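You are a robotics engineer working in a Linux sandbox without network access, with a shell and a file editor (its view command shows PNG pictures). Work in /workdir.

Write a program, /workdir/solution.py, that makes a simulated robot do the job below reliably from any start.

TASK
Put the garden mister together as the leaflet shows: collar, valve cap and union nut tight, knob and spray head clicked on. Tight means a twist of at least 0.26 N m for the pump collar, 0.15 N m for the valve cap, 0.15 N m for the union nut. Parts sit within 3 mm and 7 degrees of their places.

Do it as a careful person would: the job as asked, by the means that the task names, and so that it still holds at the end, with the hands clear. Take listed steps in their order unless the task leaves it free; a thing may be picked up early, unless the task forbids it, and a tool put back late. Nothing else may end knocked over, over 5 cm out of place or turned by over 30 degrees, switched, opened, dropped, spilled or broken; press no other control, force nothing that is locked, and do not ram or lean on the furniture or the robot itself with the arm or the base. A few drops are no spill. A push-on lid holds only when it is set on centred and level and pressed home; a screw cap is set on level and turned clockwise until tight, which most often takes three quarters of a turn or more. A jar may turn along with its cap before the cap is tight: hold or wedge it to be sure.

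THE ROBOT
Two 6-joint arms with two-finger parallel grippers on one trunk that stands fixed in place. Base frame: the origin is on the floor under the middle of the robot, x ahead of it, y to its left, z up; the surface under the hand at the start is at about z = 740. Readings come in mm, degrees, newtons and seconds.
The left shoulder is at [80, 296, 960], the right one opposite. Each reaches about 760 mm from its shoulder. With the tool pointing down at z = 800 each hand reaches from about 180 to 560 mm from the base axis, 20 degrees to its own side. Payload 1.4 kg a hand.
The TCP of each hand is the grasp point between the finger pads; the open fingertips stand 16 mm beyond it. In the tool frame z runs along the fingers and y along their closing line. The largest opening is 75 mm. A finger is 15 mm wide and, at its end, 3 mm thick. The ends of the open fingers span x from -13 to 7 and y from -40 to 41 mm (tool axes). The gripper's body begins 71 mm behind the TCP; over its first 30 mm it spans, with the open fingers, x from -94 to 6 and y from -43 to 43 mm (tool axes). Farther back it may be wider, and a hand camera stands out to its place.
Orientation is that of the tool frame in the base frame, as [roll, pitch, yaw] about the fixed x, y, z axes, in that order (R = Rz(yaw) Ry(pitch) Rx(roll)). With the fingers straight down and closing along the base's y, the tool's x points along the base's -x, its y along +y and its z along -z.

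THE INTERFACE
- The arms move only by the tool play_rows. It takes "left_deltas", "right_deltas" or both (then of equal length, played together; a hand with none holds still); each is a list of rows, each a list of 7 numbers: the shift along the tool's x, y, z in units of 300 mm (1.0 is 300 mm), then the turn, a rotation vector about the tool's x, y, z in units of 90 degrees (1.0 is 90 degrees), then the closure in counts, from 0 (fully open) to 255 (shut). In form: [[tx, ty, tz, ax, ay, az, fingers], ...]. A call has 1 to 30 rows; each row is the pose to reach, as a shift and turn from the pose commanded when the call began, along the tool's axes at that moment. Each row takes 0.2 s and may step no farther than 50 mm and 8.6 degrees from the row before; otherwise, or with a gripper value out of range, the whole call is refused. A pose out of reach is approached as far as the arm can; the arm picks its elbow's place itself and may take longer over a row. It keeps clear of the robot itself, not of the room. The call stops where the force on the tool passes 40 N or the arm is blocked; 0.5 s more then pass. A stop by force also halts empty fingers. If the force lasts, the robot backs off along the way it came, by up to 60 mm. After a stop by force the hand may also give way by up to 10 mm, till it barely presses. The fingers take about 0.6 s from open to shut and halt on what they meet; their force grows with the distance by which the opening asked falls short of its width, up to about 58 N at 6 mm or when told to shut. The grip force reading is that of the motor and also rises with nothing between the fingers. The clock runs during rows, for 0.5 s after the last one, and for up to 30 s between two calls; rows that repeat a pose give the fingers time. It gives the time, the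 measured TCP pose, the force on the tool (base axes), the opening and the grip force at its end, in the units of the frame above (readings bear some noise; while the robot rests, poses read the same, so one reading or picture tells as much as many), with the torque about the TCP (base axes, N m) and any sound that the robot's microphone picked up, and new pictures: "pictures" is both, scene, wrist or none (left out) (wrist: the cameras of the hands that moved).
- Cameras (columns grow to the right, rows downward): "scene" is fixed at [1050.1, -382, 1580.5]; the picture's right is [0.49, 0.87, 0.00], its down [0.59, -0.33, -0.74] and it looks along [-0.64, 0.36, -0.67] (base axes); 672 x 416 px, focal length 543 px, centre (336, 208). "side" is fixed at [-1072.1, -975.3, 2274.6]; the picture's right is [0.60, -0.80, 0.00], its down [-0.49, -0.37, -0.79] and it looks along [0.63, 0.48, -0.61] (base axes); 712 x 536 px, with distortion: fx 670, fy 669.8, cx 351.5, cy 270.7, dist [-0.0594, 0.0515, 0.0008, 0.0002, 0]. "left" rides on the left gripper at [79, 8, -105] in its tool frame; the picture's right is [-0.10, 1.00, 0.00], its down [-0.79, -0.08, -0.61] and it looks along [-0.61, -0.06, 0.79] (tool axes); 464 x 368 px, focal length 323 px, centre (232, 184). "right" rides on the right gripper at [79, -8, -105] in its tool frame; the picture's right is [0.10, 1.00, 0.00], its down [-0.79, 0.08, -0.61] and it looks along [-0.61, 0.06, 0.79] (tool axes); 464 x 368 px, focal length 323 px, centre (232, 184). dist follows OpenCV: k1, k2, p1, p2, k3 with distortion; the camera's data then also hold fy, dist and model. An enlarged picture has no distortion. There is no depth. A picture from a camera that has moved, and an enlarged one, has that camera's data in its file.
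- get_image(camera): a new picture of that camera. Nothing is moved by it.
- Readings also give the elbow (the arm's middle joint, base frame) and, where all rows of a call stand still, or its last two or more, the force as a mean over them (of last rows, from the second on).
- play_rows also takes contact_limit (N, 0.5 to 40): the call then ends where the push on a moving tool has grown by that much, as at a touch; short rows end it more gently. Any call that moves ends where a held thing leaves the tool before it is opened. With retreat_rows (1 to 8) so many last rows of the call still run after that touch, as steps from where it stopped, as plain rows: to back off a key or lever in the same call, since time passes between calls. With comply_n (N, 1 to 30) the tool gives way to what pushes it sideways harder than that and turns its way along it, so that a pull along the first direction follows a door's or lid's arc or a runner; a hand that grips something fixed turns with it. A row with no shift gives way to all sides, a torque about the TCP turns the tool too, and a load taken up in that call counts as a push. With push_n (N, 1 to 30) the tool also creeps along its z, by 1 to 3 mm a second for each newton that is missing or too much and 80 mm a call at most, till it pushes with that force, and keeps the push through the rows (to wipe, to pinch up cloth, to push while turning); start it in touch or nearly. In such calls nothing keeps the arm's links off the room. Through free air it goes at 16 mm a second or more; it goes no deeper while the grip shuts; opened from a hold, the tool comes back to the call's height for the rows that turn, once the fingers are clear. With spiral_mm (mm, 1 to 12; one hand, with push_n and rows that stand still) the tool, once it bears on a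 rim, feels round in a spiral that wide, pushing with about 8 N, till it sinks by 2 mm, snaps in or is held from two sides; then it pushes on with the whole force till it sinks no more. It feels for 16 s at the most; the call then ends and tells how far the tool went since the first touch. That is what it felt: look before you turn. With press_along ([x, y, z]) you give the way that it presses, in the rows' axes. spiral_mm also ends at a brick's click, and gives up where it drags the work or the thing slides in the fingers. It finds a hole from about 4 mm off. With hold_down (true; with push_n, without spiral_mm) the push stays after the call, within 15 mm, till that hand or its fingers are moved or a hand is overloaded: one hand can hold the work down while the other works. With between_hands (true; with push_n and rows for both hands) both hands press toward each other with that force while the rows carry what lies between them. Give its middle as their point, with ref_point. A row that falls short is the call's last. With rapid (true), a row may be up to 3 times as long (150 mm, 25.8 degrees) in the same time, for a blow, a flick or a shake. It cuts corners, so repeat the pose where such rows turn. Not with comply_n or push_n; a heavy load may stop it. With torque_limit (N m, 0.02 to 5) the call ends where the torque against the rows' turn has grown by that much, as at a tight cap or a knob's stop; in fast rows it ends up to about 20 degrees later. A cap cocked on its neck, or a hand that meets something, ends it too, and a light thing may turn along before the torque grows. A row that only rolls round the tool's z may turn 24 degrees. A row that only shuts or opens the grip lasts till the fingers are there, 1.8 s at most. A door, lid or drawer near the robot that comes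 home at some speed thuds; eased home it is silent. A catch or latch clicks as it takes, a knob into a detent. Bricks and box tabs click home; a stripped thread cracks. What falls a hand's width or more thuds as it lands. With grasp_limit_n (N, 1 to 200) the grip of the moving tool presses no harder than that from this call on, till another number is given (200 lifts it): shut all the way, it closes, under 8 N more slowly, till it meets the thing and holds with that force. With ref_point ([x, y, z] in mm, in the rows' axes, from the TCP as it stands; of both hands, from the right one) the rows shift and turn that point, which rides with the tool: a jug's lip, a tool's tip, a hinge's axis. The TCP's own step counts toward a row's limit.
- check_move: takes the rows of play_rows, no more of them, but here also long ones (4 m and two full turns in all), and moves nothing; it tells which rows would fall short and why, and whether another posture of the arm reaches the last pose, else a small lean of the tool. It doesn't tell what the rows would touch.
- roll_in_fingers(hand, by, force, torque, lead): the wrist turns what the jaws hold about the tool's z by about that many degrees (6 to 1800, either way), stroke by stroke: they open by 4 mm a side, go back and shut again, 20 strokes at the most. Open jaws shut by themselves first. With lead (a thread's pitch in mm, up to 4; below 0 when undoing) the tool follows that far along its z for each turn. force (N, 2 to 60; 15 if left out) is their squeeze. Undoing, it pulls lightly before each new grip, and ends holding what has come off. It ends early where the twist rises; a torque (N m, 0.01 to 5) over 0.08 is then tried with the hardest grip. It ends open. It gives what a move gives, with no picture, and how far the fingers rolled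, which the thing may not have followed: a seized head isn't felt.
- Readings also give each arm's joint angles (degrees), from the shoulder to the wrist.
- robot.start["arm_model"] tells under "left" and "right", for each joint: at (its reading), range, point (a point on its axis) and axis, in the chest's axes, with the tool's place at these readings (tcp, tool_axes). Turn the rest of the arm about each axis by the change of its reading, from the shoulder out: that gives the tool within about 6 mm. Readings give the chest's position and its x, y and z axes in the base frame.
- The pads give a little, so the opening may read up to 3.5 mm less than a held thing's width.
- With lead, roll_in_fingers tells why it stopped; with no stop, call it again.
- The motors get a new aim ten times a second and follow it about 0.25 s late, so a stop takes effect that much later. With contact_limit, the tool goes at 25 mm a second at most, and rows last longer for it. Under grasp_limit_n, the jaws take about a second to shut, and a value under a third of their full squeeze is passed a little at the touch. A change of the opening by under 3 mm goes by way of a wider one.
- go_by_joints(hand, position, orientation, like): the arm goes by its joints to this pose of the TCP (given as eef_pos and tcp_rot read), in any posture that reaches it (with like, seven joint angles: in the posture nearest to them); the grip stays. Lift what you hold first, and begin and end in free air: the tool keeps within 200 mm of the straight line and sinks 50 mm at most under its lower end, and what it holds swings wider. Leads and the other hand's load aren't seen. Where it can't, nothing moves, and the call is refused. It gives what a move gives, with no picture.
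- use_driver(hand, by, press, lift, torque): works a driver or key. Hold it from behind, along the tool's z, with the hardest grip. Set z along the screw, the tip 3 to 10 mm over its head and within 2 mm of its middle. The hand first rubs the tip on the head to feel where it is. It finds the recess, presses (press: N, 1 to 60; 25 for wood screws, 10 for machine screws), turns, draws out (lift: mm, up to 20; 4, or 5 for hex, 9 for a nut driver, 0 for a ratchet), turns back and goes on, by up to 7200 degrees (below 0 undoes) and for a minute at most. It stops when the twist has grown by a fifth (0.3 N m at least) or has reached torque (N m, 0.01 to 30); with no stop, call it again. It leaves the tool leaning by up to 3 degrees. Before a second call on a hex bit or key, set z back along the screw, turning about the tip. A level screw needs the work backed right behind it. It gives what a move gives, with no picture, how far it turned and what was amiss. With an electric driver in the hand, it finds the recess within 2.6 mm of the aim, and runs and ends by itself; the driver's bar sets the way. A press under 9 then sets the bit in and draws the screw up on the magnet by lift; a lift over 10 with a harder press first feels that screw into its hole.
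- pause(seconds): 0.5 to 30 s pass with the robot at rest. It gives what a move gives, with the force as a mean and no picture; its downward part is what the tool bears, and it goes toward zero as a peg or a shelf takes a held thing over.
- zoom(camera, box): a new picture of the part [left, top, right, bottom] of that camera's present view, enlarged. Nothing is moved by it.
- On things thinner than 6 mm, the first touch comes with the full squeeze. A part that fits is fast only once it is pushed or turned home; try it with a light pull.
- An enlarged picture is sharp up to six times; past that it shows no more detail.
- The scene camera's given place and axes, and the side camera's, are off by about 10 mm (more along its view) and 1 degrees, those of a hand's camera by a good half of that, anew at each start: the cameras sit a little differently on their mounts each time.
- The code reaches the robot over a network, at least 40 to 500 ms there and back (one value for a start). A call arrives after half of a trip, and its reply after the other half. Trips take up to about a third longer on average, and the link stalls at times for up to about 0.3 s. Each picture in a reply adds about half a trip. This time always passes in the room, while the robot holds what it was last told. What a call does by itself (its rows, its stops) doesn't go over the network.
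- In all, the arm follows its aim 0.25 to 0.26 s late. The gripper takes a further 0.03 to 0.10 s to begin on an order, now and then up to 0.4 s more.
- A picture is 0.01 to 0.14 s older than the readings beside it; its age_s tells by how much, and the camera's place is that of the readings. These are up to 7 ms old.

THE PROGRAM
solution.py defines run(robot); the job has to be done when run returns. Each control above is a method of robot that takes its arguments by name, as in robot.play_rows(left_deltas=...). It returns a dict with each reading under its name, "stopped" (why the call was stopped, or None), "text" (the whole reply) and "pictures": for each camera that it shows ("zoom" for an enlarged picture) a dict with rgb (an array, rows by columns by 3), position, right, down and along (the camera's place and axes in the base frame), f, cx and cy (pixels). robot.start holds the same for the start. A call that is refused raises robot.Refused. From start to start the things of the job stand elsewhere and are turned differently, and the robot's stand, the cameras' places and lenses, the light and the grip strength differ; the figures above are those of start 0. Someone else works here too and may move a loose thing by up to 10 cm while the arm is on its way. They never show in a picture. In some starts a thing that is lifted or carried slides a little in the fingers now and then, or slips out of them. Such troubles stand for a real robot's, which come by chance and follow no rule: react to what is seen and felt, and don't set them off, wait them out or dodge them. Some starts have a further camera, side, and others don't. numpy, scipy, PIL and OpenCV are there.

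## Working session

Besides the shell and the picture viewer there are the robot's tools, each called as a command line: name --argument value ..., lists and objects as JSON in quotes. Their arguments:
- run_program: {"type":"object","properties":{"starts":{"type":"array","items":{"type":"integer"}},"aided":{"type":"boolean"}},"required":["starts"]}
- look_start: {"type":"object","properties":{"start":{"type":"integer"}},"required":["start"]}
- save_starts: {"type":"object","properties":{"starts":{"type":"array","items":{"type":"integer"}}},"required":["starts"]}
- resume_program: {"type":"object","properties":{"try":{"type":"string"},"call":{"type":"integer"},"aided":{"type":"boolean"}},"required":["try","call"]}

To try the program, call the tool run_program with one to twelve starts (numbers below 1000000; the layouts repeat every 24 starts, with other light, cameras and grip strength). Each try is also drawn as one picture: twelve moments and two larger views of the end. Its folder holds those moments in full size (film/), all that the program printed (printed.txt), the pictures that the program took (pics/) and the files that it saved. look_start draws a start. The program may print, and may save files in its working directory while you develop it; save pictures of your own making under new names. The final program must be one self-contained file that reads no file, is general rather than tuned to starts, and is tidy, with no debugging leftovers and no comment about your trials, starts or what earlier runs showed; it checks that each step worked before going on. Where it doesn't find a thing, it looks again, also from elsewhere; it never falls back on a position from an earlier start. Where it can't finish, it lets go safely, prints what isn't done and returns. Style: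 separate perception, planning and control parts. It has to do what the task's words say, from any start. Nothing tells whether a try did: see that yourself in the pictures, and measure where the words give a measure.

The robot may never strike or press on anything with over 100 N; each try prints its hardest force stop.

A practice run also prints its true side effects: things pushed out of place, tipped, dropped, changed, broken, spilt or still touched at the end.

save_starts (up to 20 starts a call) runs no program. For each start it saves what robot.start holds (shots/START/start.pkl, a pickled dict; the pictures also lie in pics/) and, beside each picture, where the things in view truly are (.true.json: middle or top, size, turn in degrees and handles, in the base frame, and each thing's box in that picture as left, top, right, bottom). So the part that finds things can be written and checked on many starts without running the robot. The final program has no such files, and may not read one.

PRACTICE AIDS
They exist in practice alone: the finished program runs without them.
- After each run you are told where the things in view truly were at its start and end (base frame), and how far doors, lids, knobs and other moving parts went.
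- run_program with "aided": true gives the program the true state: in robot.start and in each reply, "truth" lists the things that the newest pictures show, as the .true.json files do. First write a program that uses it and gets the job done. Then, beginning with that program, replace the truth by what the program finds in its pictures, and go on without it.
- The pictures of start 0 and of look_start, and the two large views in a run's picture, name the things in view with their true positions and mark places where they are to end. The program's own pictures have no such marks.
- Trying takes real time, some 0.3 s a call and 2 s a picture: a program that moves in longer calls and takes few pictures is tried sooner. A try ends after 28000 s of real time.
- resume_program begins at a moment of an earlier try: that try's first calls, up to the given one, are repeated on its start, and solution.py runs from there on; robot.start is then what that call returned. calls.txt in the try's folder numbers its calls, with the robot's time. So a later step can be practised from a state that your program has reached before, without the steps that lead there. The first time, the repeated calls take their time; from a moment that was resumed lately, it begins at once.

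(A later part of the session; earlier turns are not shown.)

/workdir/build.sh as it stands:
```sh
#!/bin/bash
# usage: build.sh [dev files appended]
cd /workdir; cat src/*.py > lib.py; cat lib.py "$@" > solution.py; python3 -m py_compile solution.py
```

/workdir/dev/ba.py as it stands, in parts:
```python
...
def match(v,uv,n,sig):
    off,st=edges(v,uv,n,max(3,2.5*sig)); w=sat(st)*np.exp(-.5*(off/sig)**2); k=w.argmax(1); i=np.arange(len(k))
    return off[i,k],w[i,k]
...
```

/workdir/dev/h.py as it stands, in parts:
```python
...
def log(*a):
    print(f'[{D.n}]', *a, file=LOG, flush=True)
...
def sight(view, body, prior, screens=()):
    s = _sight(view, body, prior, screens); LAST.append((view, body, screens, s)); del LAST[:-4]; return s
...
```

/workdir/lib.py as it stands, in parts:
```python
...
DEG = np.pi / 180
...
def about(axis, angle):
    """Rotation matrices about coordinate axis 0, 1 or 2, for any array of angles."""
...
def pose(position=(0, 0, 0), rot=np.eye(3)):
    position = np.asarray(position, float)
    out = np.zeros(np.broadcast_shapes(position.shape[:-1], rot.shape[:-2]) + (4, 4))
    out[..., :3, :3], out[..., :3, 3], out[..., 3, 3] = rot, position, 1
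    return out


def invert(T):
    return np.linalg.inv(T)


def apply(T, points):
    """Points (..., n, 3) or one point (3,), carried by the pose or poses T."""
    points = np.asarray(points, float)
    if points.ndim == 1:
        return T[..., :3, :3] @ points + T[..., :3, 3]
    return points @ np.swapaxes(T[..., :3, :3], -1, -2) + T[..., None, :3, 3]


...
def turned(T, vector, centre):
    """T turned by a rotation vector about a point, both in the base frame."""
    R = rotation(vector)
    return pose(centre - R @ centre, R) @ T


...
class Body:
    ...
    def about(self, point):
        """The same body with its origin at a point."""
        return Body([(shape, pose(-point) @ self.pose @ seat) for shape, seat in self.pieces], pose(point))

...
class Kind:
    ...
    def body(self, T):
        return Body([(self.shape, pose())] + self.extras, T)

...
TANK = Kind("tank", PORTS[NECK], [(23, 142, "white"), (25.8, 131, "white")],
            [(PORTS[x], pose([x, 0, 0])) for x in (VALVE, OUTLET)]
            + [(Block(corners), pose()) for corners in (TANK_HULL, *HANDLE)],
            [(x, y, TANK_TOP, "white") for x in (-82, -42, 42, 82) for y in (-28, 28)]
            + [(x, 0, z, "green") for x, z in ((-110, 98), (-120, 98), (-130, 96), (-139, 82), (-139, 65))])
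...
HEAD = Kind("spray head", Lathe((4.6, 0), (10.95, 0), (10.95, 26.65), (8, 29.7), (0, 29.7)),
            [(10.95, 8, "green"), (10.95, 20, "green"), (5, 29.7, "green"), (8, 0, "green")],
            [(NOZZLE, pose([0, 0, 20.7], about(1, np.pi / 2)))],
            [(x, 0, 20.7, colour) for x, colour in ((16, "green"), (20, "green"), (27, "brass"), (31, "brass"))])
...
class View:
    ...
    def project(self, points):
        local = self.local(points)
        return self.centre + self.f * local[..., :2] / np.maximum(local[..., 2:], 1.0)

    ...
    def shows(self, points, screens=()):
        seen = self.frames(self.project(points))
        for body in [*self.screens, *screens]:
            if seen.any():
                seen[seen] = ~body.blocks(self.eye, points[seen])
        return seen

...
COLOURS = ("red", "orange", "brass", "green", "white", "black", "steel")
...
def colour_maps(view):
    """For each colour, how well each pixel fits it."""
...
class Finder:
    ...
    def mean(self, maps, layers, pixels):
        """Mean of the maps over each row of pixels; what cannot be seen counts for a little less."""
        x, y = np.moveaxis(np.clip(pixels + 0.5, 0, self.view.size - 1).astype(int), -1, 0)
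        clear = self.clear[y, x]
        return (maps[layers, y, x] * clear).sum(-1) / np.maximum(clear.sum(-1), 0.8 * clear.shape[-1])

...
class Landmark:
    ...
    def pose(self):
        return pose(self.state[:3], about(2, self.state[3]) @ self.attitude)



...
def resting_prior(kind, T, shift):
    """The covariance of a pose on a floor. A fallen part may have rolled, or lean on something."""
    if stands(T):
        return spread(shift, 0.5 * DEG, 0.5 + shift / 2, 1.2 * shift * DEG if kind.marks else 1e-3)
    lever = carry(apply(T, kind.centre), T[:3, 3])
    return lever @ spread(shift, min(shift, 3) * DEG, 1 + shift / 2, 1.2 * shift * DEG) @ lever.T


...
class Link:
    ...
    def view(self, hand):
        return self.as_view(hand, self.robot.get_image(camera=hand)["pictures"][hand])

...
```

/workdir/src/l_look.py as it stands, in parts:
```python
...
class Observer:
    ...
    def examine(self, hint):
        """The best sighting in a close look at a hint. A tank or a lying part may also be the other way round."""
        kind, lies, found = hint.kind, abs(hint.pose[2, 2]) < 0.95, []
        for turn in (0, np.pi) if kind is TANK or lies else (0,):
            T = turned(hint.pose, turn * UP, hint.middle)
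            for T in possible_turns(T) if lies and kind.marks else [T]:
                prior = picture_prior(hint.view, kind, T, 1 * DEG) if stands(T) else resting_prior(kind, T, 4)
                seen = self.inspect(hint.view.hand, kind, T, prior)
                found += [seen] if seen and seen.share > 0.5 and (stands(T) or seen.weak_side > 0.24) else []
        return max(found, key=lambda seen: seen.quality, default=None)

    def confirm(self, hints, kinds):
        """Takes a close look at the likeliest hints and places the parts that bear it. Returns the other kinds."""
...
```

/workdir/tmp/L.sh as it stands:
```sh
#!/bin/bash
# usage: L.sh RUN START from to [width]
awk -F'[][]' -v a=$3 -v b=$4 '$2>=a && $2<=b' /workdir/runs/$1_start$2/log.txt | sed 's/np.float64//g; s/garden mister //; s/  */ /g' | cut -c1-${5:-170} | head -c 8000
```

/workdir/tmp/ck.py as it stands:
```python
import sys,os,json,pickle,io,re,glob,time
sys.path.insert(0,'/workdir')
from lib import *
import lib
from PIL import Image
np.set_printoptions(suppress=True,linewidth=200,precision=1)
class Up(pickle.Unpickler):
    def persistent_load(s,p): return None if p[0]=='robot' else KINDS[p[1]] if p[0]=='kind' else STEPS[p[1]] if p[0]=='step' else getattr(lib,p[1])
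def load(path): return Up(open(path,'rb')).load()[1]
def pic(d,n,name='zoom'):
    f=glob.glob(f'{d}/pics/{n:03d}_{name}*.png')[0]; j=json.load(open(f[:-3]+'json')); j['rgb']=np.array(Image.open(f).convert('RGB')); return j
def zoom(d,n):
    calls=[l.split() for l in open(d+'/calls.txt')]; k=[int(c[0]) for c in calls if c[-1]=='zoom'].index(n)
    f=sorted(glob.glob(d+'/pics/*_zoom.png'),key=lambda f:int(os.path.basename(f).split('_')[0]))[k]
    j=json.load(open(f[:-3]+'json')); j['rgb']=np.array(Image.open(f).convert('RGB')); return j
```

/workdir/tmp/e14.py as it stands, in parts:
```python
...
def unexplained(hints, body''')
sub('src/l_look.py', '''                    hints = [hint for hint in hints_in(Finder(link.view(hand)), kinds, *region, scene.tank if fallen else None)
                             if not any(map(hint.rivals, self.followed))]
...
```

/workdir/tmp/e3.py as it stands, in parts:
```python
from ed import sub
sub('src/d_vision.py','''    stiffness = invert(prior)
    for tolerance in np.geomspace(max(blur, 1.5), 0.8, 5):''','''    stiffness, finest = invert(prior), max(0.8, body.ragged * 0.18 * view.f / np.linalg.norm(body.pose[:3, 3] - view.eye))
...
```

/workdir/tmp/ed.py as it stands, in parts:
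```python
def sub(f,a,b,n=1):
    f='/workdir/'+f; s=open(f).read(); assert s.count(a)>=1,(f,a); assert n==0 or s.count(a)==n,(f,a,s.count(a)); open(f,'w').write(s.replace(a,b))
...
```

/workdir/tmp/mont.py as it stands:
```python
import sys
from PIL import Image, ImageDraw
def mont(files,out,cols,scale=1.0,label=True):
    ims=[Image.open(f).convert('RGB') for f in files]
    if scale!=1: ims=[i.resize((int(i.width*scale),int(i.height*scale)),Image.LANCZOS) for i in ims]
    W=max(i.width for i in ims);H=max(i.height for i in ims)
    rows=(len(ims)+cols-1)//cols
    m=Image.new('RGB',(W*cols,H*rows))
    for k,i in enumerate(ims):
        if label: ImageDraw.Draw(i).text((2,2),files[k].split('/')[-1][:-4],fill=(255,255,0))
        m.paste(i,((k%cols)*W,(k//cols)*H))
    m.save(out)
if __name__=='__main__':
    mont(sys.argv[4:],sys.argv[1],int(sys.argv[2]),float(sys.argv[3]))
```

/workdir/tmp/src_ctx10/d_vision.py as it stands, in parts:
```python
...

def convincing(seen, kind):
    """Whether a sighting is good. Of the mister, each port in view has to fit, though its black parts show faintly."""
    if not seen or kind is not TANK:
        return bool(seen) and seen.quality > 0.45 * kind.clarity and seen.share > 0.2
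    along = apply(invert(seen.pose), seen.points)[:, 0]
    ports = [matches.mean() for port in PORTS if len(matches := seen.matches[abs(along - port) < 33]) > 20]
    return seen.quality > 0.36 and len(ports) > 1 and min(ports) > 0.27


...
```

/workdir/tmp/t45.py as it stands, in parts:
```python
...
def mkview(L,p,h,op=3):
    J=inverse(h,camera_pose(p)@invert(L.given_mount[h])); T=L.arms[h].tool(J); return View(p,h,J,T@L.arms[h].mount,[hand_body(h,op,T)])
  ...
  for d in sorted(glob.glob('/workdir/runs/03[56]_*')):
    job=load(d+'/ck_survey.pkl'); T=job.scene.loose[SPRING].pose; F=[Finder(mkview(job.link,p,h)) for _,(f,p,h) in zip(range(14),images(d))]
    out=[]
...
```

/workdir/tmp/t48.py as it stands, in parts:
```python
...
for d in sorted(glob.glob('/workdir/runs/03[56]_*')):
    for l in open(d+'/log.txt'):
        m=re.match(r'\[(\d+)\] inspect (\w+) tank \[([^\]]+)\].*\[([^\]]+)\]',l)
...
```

```bash
cd /workdir; cp -r src tmp/src_ctx11; ./build.sh dev/h.py >/dev/null; cat > tmp/t51.py <<'EOF'
from t45 import *
TIP=np.array([(x, r*np.cos(a), 20.7+r*np.sin(a)) for x,r in ((27,6.6),(32.5,5)) for a in np.arange(12)*np.pi/6])
def ev(view,T):
    p=apply(T,TIP); s=view.shows(p,[HEAD.body(T)])
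    if not s.any(): return 0,0
    x,y=view.project(p[s]).round().astype(int).T
    return s.sum(), colour_maps(view)[COLOURS.index("brass"),y,x].mean()
for d in sorted(glob.glob('/workdir/runs/03[6-9]_*')):
    try: job=load(d+'/ck_survey.pkl')
    except Exception as e: print(d,'x',str(e)[:50]); continue
    if HEAD not in job.scene.loose: continue
    T0=job.scene.loose[HEAD].pose; seenn=set()
    for l in open(d+'/log.txt'):
        m=re.match(r'\[(\d+)\] inspect (\w+) spray head \[(.*?)\] ([\d.]+)/([\d.]+) \[',l)
        if not m: continue
        n,h=int(m[1]),m[2]; p=np.array(m[3].split(),float)
        try: z=zoom(d,n)
        except Exception as e: continue
        v=mkview(job.link,z,h,3 if n<120 else 35); out=[]
        if n<120:
            T=pose(p,T0[:3,:3])
        else: T=pose(p,T0[:3,:3])
        for turn in (0,90,180):
            U=T@pose(rot=about(2,turn*DEG)); s=sight(v,HEAD.body(U),resting_prior(HEAD,U,3.5))
            if not s: out.append('none'); continue
            k=np.linalg.norm(apply(invert(s.pose),s.points)[:,:2],axis=1)>13
            c,b=ev(v,s.pose); out.append(f'q{s.quality:.2f} n{k.sum():3d} e{s.matches[k].mean() if k.any() else 0:.2f} c{c:2d} b{b:.2f}')
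        print(d[14:],n,m[4],' | '.join(out),flush=True)
EOF
cd tmp; OMP_NUM_THREADS=1 timeout 500 python3 t51.py
```

```text
036_start1 36 0.73 q0.73 n 93 e0.71 c15 b0.53 | q0.48 n 99 e0.15 c17 b0.00 | q0.44 n104 e0.02 c13 b0.00
036_start1 1408 0.69 q0.67 n137 e0.67 c15 b0.67 | q0.41 n121 e0.03 c14 b0.00 | q0.41 n138 e0.03 c10 b0.00
036_start1 1410 0.70 q0.68 n169 e0.72 c16 b0.62 | q0.48 n 58 e0.06 c 3 b0.00 | q0.49 n 71 e0.04 c 5 b0.00
036_start1 1423 0.65 q0.64 n128 e0.74 c16 b0.59 | q0.28 n115 e0.05 c14 b0.00 | q0.30 n140 e0.03 c10 b0.00
036_start1 1426 0.66 q0.65 n140 e0.66 c17 b0.57 | q0.42 n 95 e0.05 c12 b0.00 | q0.43 n116 e0.03 c 8 b0.00
036_start1 1428 0.70 q0.66 n171 e0.69 c16 b0.62 | q0.50 n 39 e0.08 c 0 b0.00 | q0.55 n 32 e0.05 c 2 b0.00
036_start1 1441 0.64 q0.62 n135 e0.73 c16 b0.61 | q0.32 n100 e0.08 c13 b0.00 | q0.31 n133 e0.03 c10 b0.00
036_start1 1452 0.68 q0.66 n142 e0.67 c16 b0.60 | q0.44 n 98 e0.05 c11 b0.00 | q0.43 n117 e0.03 c 8 b0.00
036_start1 1454 0.69 q0.66 n171 e0.69 c16 b0.62 | q0.50 n 40 e0.08 c 1 b0.00 | q0.48 n 70 e0.04 c 3 b0.00
036_start1 1467 0.68 q0.64 n126 e0.73 c16 b0.59 | q0.35 n 96 e0.06 c14 b0.00 | q0.31 n132 e0.03 c10 b0.00
036_start1 1474 0.68 q0.66 n142 e0.65 c16 b0.62 | q0.43 n 97 e0.04 c11 b0.00 | q0.43 n116 e0.03 c 8 b0.00
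036_start1 1476 0.72 q0.68 n171 e0.69 c16 b0.62 | q0.51 n 37 e0.08 c 0 b0.00 | q0.46 n 74 e0.02 c 4 b0.00
036_start1 1489 0.70 q0.67 n140 e0.71 c16 b0.59 | q0.43 n 85 e0.04 c 5 b0.00 | q0.42 n116 e0.04 c 7 b0.00
036_start1 1492 0.69 q0.70 n160 e0.69 c16 b0.60 | q0.43 n148 e0.09 c16 b0.00 | q0.43 n161 e0.03 c10 b0.00
036_start1 1494 0.70 q0.69 n191 e0.67 c16 b0.57 | q0.54 n 58 e0.05 c 0 b0.00 | q0.52 n100 e0.06 c 1 b0.00
036_start1 1515 0.68 q0.41 n150 e0.06 c14 b0.00 | q0.35 n145 e0.15 c19 b0.00 | q0.37 n171 e0.02 c12 b0.00
036_start1 1519 0.68 q0.43 n152 e0.06 c15 b0.00 | q0.41 n154 e0.10 c16 b0.00 | q0.41 n166 e0.03 c12 b0.00
036_start1 1521 0.61 q0.44 n133 e0.02 c14 b0.00 | q0.38 n185 e0.08 c16 b0.00 | q0.42 n154 e0.02 c 6 b0.00
036_start2 27 0.78 q0.79 n142 e0.74 c14 b0.69 | q0.48 n142 e0.06 c14 b0.00 | q0.55 n 97 e0.04 c 0 b0.00
036_start2 1570 0.82 q0.81 n145 e0.82 c13 b0.44 | q0.50 n124 e0.01 c14 b0.00 | q0.64 n 78 e0.12 c 5 b0.00
036_start2 1572 0.79 q0.79 n162 e0.80 c11 b0.55 | q0.50 n134 e0.01 c14 b0.00 | q0.64 n 66 e0.10 c 5 b0.00
036_start2 1592 0.71 q0.65 n140 e0.73 c12 b0.51 | q0.41 n118 e0.02 c14 b0.00 | q0.53 n 90 e0.11 c10 b0.00
036_start2 1595 0.71 q0.53 n147 e0.15 c19 b0.43 | q0.48 n120 e0.04 c14 b0.00 | q0.63 n 74 e0.28 c 5 b0.00
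036_start2 1597 0.67 q0.62 n175 e0.61 c18 b0.43 | q0.50 n 91 e0.06 c 5 b0.00 | q0.60 n 39 e0.18 c 3 b0.00
036_start2 2712 0.75 q0.46 n144 e0.02 c14 b0.00 | q0.47 n158 e0.13 c19 b0.00 | q0.47 n164 e0.08 c13 b0.00
036_start3 25 0.79 q0.76 n147 e0.73 c12 b0.53 | q0.49 n125 e0.01 c14 b0.00 | q0.53 n137 e0.12 c16 b0.00
036_start3 960 0.64 q0.63 n 82 e0.76 c 6 b0.22 | q0.38 n162 e0.10 c14 b0.00 | q0.42 n136 e0.15 c19 b0.00
036_start3 962 0.61 q0.60 n 70 e0.87 c 5 b0.08 | q0.40 n143 e0.11 c 9 b0.00 | q0.41 n168 e0.11 c18 b0.00
036_start3 990 0.52 q0.19 n129 e0.10 c11 b0.00 | q0.21 n123 e0.20 c14 b0.00 | q0.22 n104 e0.16 c14 b0.00
036_start3 996 0.66 q0.12 n154 e0.18 c15 b0.13 | q0.12 n 18 e0.10 c 0 b0.00 | q0.13 n  9 e0.26 c 0 b0.00
036_start3 998 0.65 q0.13 n184 e0.16 c15 b0.00 | q0.16 n  0 e0.00 c 0 b0.00 | q0.15 n  0 e0.00 c 0 b0.00
036_start3 1019 0.69 q0.09 n148 e0.10 c14 b0.21 | q0.05 n151 e0.05 c14 b0.00 | q0.08 n 83 e0.02 c 1 b0.00
036_start3 1026 0.67 q0.13 n192 e0.17 c12 b0.25 | q0.09 n202 e0.10 c14 b0.00 | q0.15 n 57 e0.05 c 0 b0.00
036_start3 1028 0.66 q0.12 n101 e0.13 c 3 b0.00 | q0.15 n 43 e0.08 c 0 b0.00 | q0.16 n 35 e0.12 c 0 b0.00
036_start5 24 0.78 q0.76 n147 e0.76 c14 b0.61 | q0.43 n135 e0.07 c15 b0.00 | q0.48 n112 e0.01 c 6 b0.00
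037_start1 40 0.74 q0.75 n 93 e0.73 c15 b0.53 | q0.48 n 99 e0.15 c17 b0.00 | q0.45 n104 e0.02 c13 b0.00
037_start2 27 0.79 q0.79 n144 e0.74 c14 b0.69 | q0.47 n146 e0.06 c14 b0.00 | q0.55 n100 e0.03 c 1 b0.00
037_start5 24 0.78 q0.76 n147 e0.76 c14 b0.61 | q0.42 n141 e0.07 c15 b0.00 | q0.48 n114 e0.01 c 7 b0.00
038_start0 23 0.77 q0.76 n148 e0.77 c12 b0.55 | q0.48 n153 e0.02 c13 b0.00 | q0.55 n 97 e0.11 c12 b0.00
038_start2 27 0.78 q0.77 n148 e0.68 c15 b0.67 | q0.56 n 94 e0.03 c 9 b0.00 | q0.47 n150 e0.03 c10 b0.00
038_start5 25 0.76 q0.76 n 13 e0.89 c 0 b0.00 | q0.59 n 65 e0.03 c 9 b0.00 | q0.50 n124 e0.09 c16 b0.00
038_start7 23 0.82 q0.81 n146 e0.83 c12 b0.57 | q0.49 n150 e0.02 c14 b0.00 | q0.61 n 85 e0.13 c 7 b0.00
039_start24 23 0.82 q0.80 n146 e0.81 c12 b0.50 | q0.50 n151 e0.00 c13 b0.00 | q0.55 n 99 e0.04 c13 b0.00
039_start24 868 0.48 q0.84 n  3 e0.95 c 0 b0.00 | q0.41 n166 e0.11 c13 b0.00 | q0.40 n129 e0.04 c16 b0.00
039_start24 869 0.66 q0.19 n  0 e0.00 c 0 b0.00 | q0.10 n114 e0.01 c 8 b0.00 | q0.14 n100 e0.17 c10 b0.00
039_start24 871 0.49 q0.77 n 40 e0.96 c 3 b0.12 | q0.43 n170 e0.06 c12 b0.00 | q0.50 n139 e0.09 c18 b0.00
039_start24 873 0.49 q0.80 n  3 e0.98 c 0 b0.00 | q0.57 n121 e0.10 c 2 b0.00 | q0.55 n153 e0.13 c19 b0.00
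039_start28 29 0.74 q0.74 n142 e0.78 c14 b0.61 | q0.49 n130 e0.11 c16 b0.00 | q0.47 n101 e0.10 c14 b0.00
039_start28 919 0.77 q0.75 n132 e0.75 c14 b0.61 | q0.46 n150 e0.10 c12 b0.00 | q0.52 n106 e0.15 c 4 b0.00
039_start28 921 0.72 q0.73 n152 e0.71 c14 b0.57 | q0.57 n 52 e0.08 c 1 b0.00 | q0.58 n 61 e0.22 c 0 b0.00
039_start28 941 0.68 q0.53 n 55 e0.02 c 1 b0.00 | q0.42 n114 e0.09 c14 b0.00 | q0.67 n124 e0.61 c14 b0.61
039_start28 945 0.64 q0.45 n142 e0.22 c16 b0.00 | q0.43 n152 e0.12 c13 b0.00 | q0.63 n110 e0.66 c 8 b0.36
039_start28 947 0.68 q0.44 n179 e0.21 c18 b0.00 | q0.52 n111 e0.18 c 4 b0.00 | q0.67 n122 e0.74 c 7 b0.39
039_start32 35 0.75 q0.75 n154 e0.78 c13 b0.62 | q0.46 n138 e0.01 c10 b0.00 | q0.53 n 68 e0.02 c 3 b0.00
039_start32 1078 0.71 q0.68 n146 e0.72 c12 b0.50 | q0.43 n148 e0.02 c13 b0.00 | q0.53 n 80 e0.03 c 6 b0.00
039_start32 1080 0.68 q0.65 n163 e0.63 c11 b0.55 | q0.55 n 60 e0.02 c 1 b0.00 | q0.54 n 67 e0.07 c 4 b0.00
039_start32 1096 0.65 q0.38 n148 e0.06 c14 b0.00 | q0.40 n142 e0.07 c12 b0.00 | q0.37 n148 e0.01 c14 b0.00
039_start32 1099 0.66 q0.39 n151 e0.07 c15 b0.00 | q0.43 n148 e0.07 c15 b0.00 | q0.40 n162 e0.02 c10 b0.00
039_start32 1101 0.62 q0.35 n150 e0.03 c14 b0.00 | q0.39 n179 e0.08 c16 b0.00 | q0.40 n141 e0.03 c 6 b0.00
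039_start32 1120 0.62 q0.08 n153 e0.01 c14 b0.00 | q0.12 n152 e0.22 c12 b0.00 | q0.12 n136 e0.10 c14 b0.00
039_start32 1126 0.64 q0.10 n 82 e0.02 c 5 b0.00 | q0.10 n162 e0.18 c16 b0.00 | q0.11 n118 e0.04 c13 b0.00
039_start32 1128 0.65 q0.16 n 12 e0.12 c 0 b0.00 | q0.09 n125 e0.10 c14 b0.00 | q0.12 n 15 e0.03 c 0 b0.00
039_start33 24 0.78 q0.78 n154 e0.80 c13 b0.62 | q0.50 n139 e0.11 c15 b0.00 | q0.52 n101 e0.05 c 7 b0.00
039_start33 1000 0.76 q0.75 n123 e0.69 c15 b0.60 | q0.47 n142 e0.02 c14 b0.00 | q0.58 n 72 e0.01 c 1 b0.00
039_start33 1002 0.74 q0.74 n146 e0.65 c15 b0.61 | q0.52 n123 e0.02 c11 b0.00 | q0.65 n 49 e0.06 c 0 b0.00
039_start33 1020 0.76 q0.44 n125 e0.01 c15 b0.00 | q0.49 n123 e0.09 c14 b0.14 | q0.49 n120 e0.01 c11 b0.00
039_start33 1023 0.63 q0.41 n149 e0.11 c15 b0.00 | q0.43 n149 e0.11 c15 b0.13 | q0.43 n155 e0.12 c10 b0.00
039_start33 1025 0.57 q0.37 n138 e0.13 c14 b0.00 | q0.39 n177 e0.17 c16 b0.24 | q0.41 n144 e0.17 c 5 b0.00
```

```bash
cd /workdir/tmp; grep -n "nozzle_matches" ../src/*.py; cat > e60.py <<'EOF'
from ed import sub
sub('src/d_vision.py', '''def convincing(seen, kind):
    """Whether a sighting is good. Of the mister, each port in view has to fit, though its black parts show faintly."""
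    if not seen or kind is not TANK:
        return bool(seen) and seen.quality > 0.45 * kind.clarity and seen.share > 0.2
''', '''def nozzle_matches(seen):
    """How well each point in view on the spray head's nozzle is matched."""
    return seen.matches[np.linalg.norm(apply(invert(seen.pose), seen.points)[:, :2], axis=1) > HEAD.radius + 2]


def convincing(seen, kind):
    """Whether a sighting is good. A nozzle in view has to fit, and so has each port, though black parts show faintly."""
    if not seen or kind is HEAD and len(nozzle := nozzle_matches(seen)) > 20 and nozzle.mean() < 0.35:
        return False
    if kind is not TANK:
        return seen.quality > 0.45 * kind.clarity and seen.share > 0.2
''')
sub('src/l_look.py', '''        """The best sighting in a close look at a hint. A tank or a lying part may also be the other way round."""
        kind, lies, found = hint.kind, abs(hint.pose[2, 2]) < 0.95, []
        for turn in (0, np.pi) if kind is TANK or lies else (0,):
''', '''        """The best sighting in a close look at a hint, which may have the part the wrong way round.

        The spray head only counts with its nozzle in view, as nothing else tells how it is turned.
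        """
        kind, lies, found = hint.kind, abs(hint.pose[2, 2]) < 0.95, []
        for turn in (0, np.pi) if kind.marks or lies else (0,):
''')
sub('src/l_look.py', '''        return max(found, key=lambda seen: seen.quality, default=None)

    def confirm''', '''        found = [seen for seen in found if kind is not HEAD or len(nozzle_matches(seen)) > 45]
        return max(found, key=lambda seen: seen.quality, default=None)

    def confirm''')
EOF
python3 e60.py; cd ..; grep -n "nozzle_matches" src/*.py; cat src/n_screw.py
```

```text
src/d_vision.py:232:def nozzle_matches(seen):
src/d_vision.py:239:    if not seen or kind is HEAD and len(nozzle := nozzle_matches(seen)) > 20 and nozzle.mean() < 0.35:
src/l_look.py:214:        found = [seen for seen in found if kind is not HEAD or len(nozzle_matches(seen)) > 45]


# ======================================================================================
# Control: screwing
# ======================================================================================

SCREWING_SQUEEZE = 45.0
THREAD_DOUBT = 95 * DEG  # a part may begin to resist that long before it should be tight


class Thread:
    """How far a part has been screwed down, and the twists it took beyond what the joints' friction reads as."""

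    def __init__(self, step, above_seat):
        self.step, self.to_go = step, above_seat / step.pitch
        self.idle, self.twists, self.wary = [0.05], [0.0], 0

    def note(self, angle, reading, stopped):
        self.to_go -= angle
        self.twists.append(reading - np.percentile(self.idle, 70))
        self.wary = 4 if stopped else self.wary - 1
        if self.to_go > THREAD_DOUBT and self.twists[-1] < 0.15:
            self.idle.append(reading)

    @property
    def resistance(self):
        return self.twists[-1] if self.twists[-1] > 0.08 else 0.0

    @property
    def tight(self):
        """With half as much again as is needed, or with a little more for a long while."""
        needed, twists = self.step.twist, self.twists
        return (twists[-1] > 1.5 * needed + 0.04 and (twists[-2] > 0.08 or twists[-1] > 1.5 * needed + 0.2)
                or min(twists[-10:]) > needed + 0.04)

    @property
    def next_turn(self):
        if self.resistance:
            return 2.5 * DEG
        return 10 * DEG if self.wary > 0 else np.clip(self.to_go - THREAD_DOUBT, 10 * DEG, 65 * DEG)


class Screwer(Skill):
    """One hand holds the tank; the other turns a part down its thread, stroke by stroke."""

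    def locate_tank(self, hand):
        tank = self.observer.follow_tank(hand)
        if tank is None:
            raise Trouble("the tank does not show where it was")
        return tank

    def take_hold(self, holding):
        link, hand = self.link, holding.hand
        if holding.grips:
            link.reach(hand, self.scene.tank @ holding.tool, step=7)
            link.grip(hand, 0, grasp_limit_n=SCREWING_SQUEEZE)
        else:
            tool = self.locate_tank(hand) @ holding.tool
            link.reach(hand, shifted(tool, 6 * UP), step=10)
            free = link.force(hand)[2]
            for depth in range(1, 12, 2):
                if not link.slide(hand, shifted(tool, -depth * UP), step=2) or link.force(hand)[2] > free + 2.5:
                    break
        self.keep_hold(holding)

    def keep_hold(self, holding):
        """Checks the hold on the tank. Pinning fingers press anew if a stop has ended their push."""
        link, hand = self.link, holding.hand
        if holding.grips:
            if not self.mover.grips(hand, HANDLE_WIDTH):
                raise Trouble("the fingers do not hold the handle")
        elif link.force(hand)[2] < 0.5 * PINNING_FORCE:
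            link.relax(hand)
            if not link.press(hand, PINNING_FORCE):
                raise Trouble("the hand finds no hold on the tank")

    def give_up_hold(self, stroke, back_to):
        """Pinning fingers may have slid under a rim, so they go outwards first."""
        link, holding, hand = self.link, stroke.holding, stroke.holding.hand
        self.mover.let_go(hand, holding.opening)
        way = self.scene.arms[hand].joints(blend(link.aim(hand), back_to, [0.3, 0.6, 1]))
        if self.mover.room(hand, [TANK]).clearance(solids_of(hand, holding.opening), way).min() < 4:
            self.mover.park(stroke.hand)
        if not holding.grips:
            link.slide(hand, shifted(link.aim(hand), 5 * np.sign(holding.tool[1, 3]) * self.scene.tank[:3, 1] + 3 * UP))
        link.slide(hand, back_to, step=10)

    def turn(self, thread, stroke):
        """Turns the gripped part clockwise through a stroke. Returns how far it turned.

        Once the part resists, the two hands push sideways against each other to keep the tank from turning along.
        """
        link, hand, helper, start = self.link, stroke.hand, stroke.holding.hand, self.link.tool(stroke.hand)
        centre = apply(start, PINCH)
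        lever = (apply(link.tool(helper), PINCH) - centre) * [1, 1, 0]
        done, brace = 0.0, np.zeros(3)
        while (left := stroke.first_yaw - stroke.last_yaw - done) > 2 * DEG and not thread.tight:
            self.keep_hold(stroke.holding)
            angle = min(thread.next_turn, left)
            more = 900 * thread.resistance * np.cross(UP, lever) / (lever @ lever) - brace
            push = link.pushes[hand] if thread.resistance else link.push_for(hand, SCREWING_FORCE)
            whole = link.circle(hand, centre, -angle, thread.step.pitch * angle, {hand: push - more, helper: link.pushes[helper] + more},
                                torque_limit=0.25 if angle > 11 * DEG else 2.0)
            before, done = done, -wrap(bearing(link.tool(hand)[:3, 1]) - bearing(start[:3, 1]))
            thread.note(done - before, link.twist(hand, centre), bool(link.reply["stopped"]))
            brace = (brace + more) * whole
            if not whole and not link.reply["stopped"]:
                break
        if brace.any():
            link.play({hand: np.linspace(link.aims[hand], link.joints(hand), 4), helper: np.tile(link.aims[helper], (4, 1))},
                      {hand: np.zeros(3), helper: link.pushes[helper] - brace})
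        return done

    def run_down(self, step, stroke):
        """Grips, turns and lets go till the part is tight."""
        link, scene, kind, hand = self.link, self.scene, step.kind, stroke.hand
        thread, opening = Thread(step, scene.fitted[kind][2, 3] - step.seat), min(step.width + 12, FULL_OPENING)

        def tool_at(tank):
            return grasp_poses(apply(tank, scene.fitted[kind][:3, 3]), step.low, stroke.first_yaw, stroke.tilt)

        tank = scene.tank
        link.set_opening(hand, opening)
        self.mover.travel(hand, scene.arms[hand].joints(backed(tool_at(tank))))
        try:
            while not thread.tight:
                if thread.to_go < -2 * np.pi:
                    raise Trouble(f"the {kind.name} does not get tight")
                tool = tool_at(self.locate_tank(hand))
                if distance(tank, scene.tank)[1] > 25 * DEG:
                    raise Trouble(f"the tank turns along with the {kind.name}")
                link.reach(hand, tool, step=12)
                link.grip(hand, 0, grasp_limit_n=SCREWING_SQUEEZE)
                if not self.mover.grips(hand, step.width):
                    raise Trouble(f"the fingers did not close on the {kind.name}")
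                angle = self.turn(thread, stroke)
                scene.fitted[kind] = step.place(0 if thread.tight else max(thread.to_go * step.pitch, 0))
                if angle < 5 * DEG and not thread.resistance:
                    raise Trouble(f"the arm does not get round the {kind.name}")
                if not thread.tight:
                    self.mover.let_go(hand, opening)
                    link.circle(hand, apply(link.aim(hand), PINCH), angle)
        finally:
            self.mover.let_go(hand, opening)
            self.mover.withdraw(hand)

    def screw(self, step):
        """Returns the hand that did the turning, which still faces the part."""
        stroke = plan_stroke(self.scene, step)
        if not stroke:
            raise Trouble(f"no hand can turn the {step.kind.name}")
        helper, off_tank = stroke.holding.hand, stroke.holding.way(self.scene.tank)[-1]
        self.mover.park(stroke.hand)
        self.link.set_opening(helper, stroke.holding.opening)
        self.mover.travel(helper, self.scene.arms[helper].joints(off_tank))
        self.mover.on_tank = helper
        try:
            self.take_hold(stroke.holding)
            self.run_down(step, stroke)
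        finally:
            self.mover.on_tank = None
            self.give_up_hold(stroke, off_tank)
        return stroke.hand
```

```bash
cd /workdir; tmp/L.sh 039 32 920 945 150 | head -30; tmp/L.sh 039 33 474 495 150 | head -30; rm -f tmp/v.png; python3 tmp/mont.py tmp/v.png 3 0.9 $(ls runs/039_start32/ov/09{29,30,31}_* runs/039_start33/ov/048{1,2,3}_* 2>/dev/null)
```

```text
[920] SEAT pump collar 0.72/0.7 [0.8 1.9 8.6] true 7.7 0 
[926] grip left 17.6 {'grasp_limit_n': 45.0} 45.3 [1.5 0.4 3. ]
[927] truth
[927] HOLD left H0 w 17.6 [1.5 0.4 3. ] ([506.0, -29.0, 811.0], -88.0) ([506.0, -29.0, 811.0], -88.0)
[929] inspect right tank [502.9 -55.5 740. ] 0.42/0.7 REJECT
[930] inspect right tank [502.9 -55.5 740. ] 0.42/0.7 REJECT
[931] inspect right tank [502.9 -55.5 740. ] 0.56/0.9 [ 3.2 -2.6 -1.6]
[932] inspect right tank [506.2 -58.1 738.4] 0.45/0.7 REJECT
[932] TROUBLE the tank does not show where it was ([507.0, -55.0, 894.0], [879.0, 909.0], 143.0, 0)
[939] inspect left tank [502.9 -55.5 740. ] 0.53/0.6 [ 3.5 -5.4 4.2]
[940] inspect left tank [506.9 -57.9 740. ] 0.53/0.6 [-0.1 -2.9 4.1]
[941] SEAT pump collar 0.61/0.6 [-0.3 -0.8 8.1] true 7.7 0 
[478] press right 15.0 True [ 0.1 0.3 16.7] [498.8 -61.3 868.2]
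[479] truth
[479] HOLD right P-0.6 w 0.0 [ 0.1 0.3 16.7] ([524.0, 48.0, 811.0], -85.0) ([524.0, 48.0, 811.0], -85.0)
[481] inspect left tank [521.1 22.3 740. ] 0.54/0.8 REJECT
[482] inspect left tank [521.1 22.3 740. ] 0.52/0.8 REJECT
[483] inspect left tank [521.1 22.3 740. ] 0.51/0.8 REJECT
[483] TROUBLE the tank does not show where it was ([520.0, 90.0, 883.0], [871.0, 896.0], -33.0, 0)
[493] inspect left tank [521.1 22.3 740. ] 0.64/0.6 [-1. 1.7 1.5]
[494] inspect left tank [519.9 25.2 740. ] 0.64/0.6 [ 0.2 -1.1 1.6]
[495] SEAT union nut none None true 5.1 0 
```

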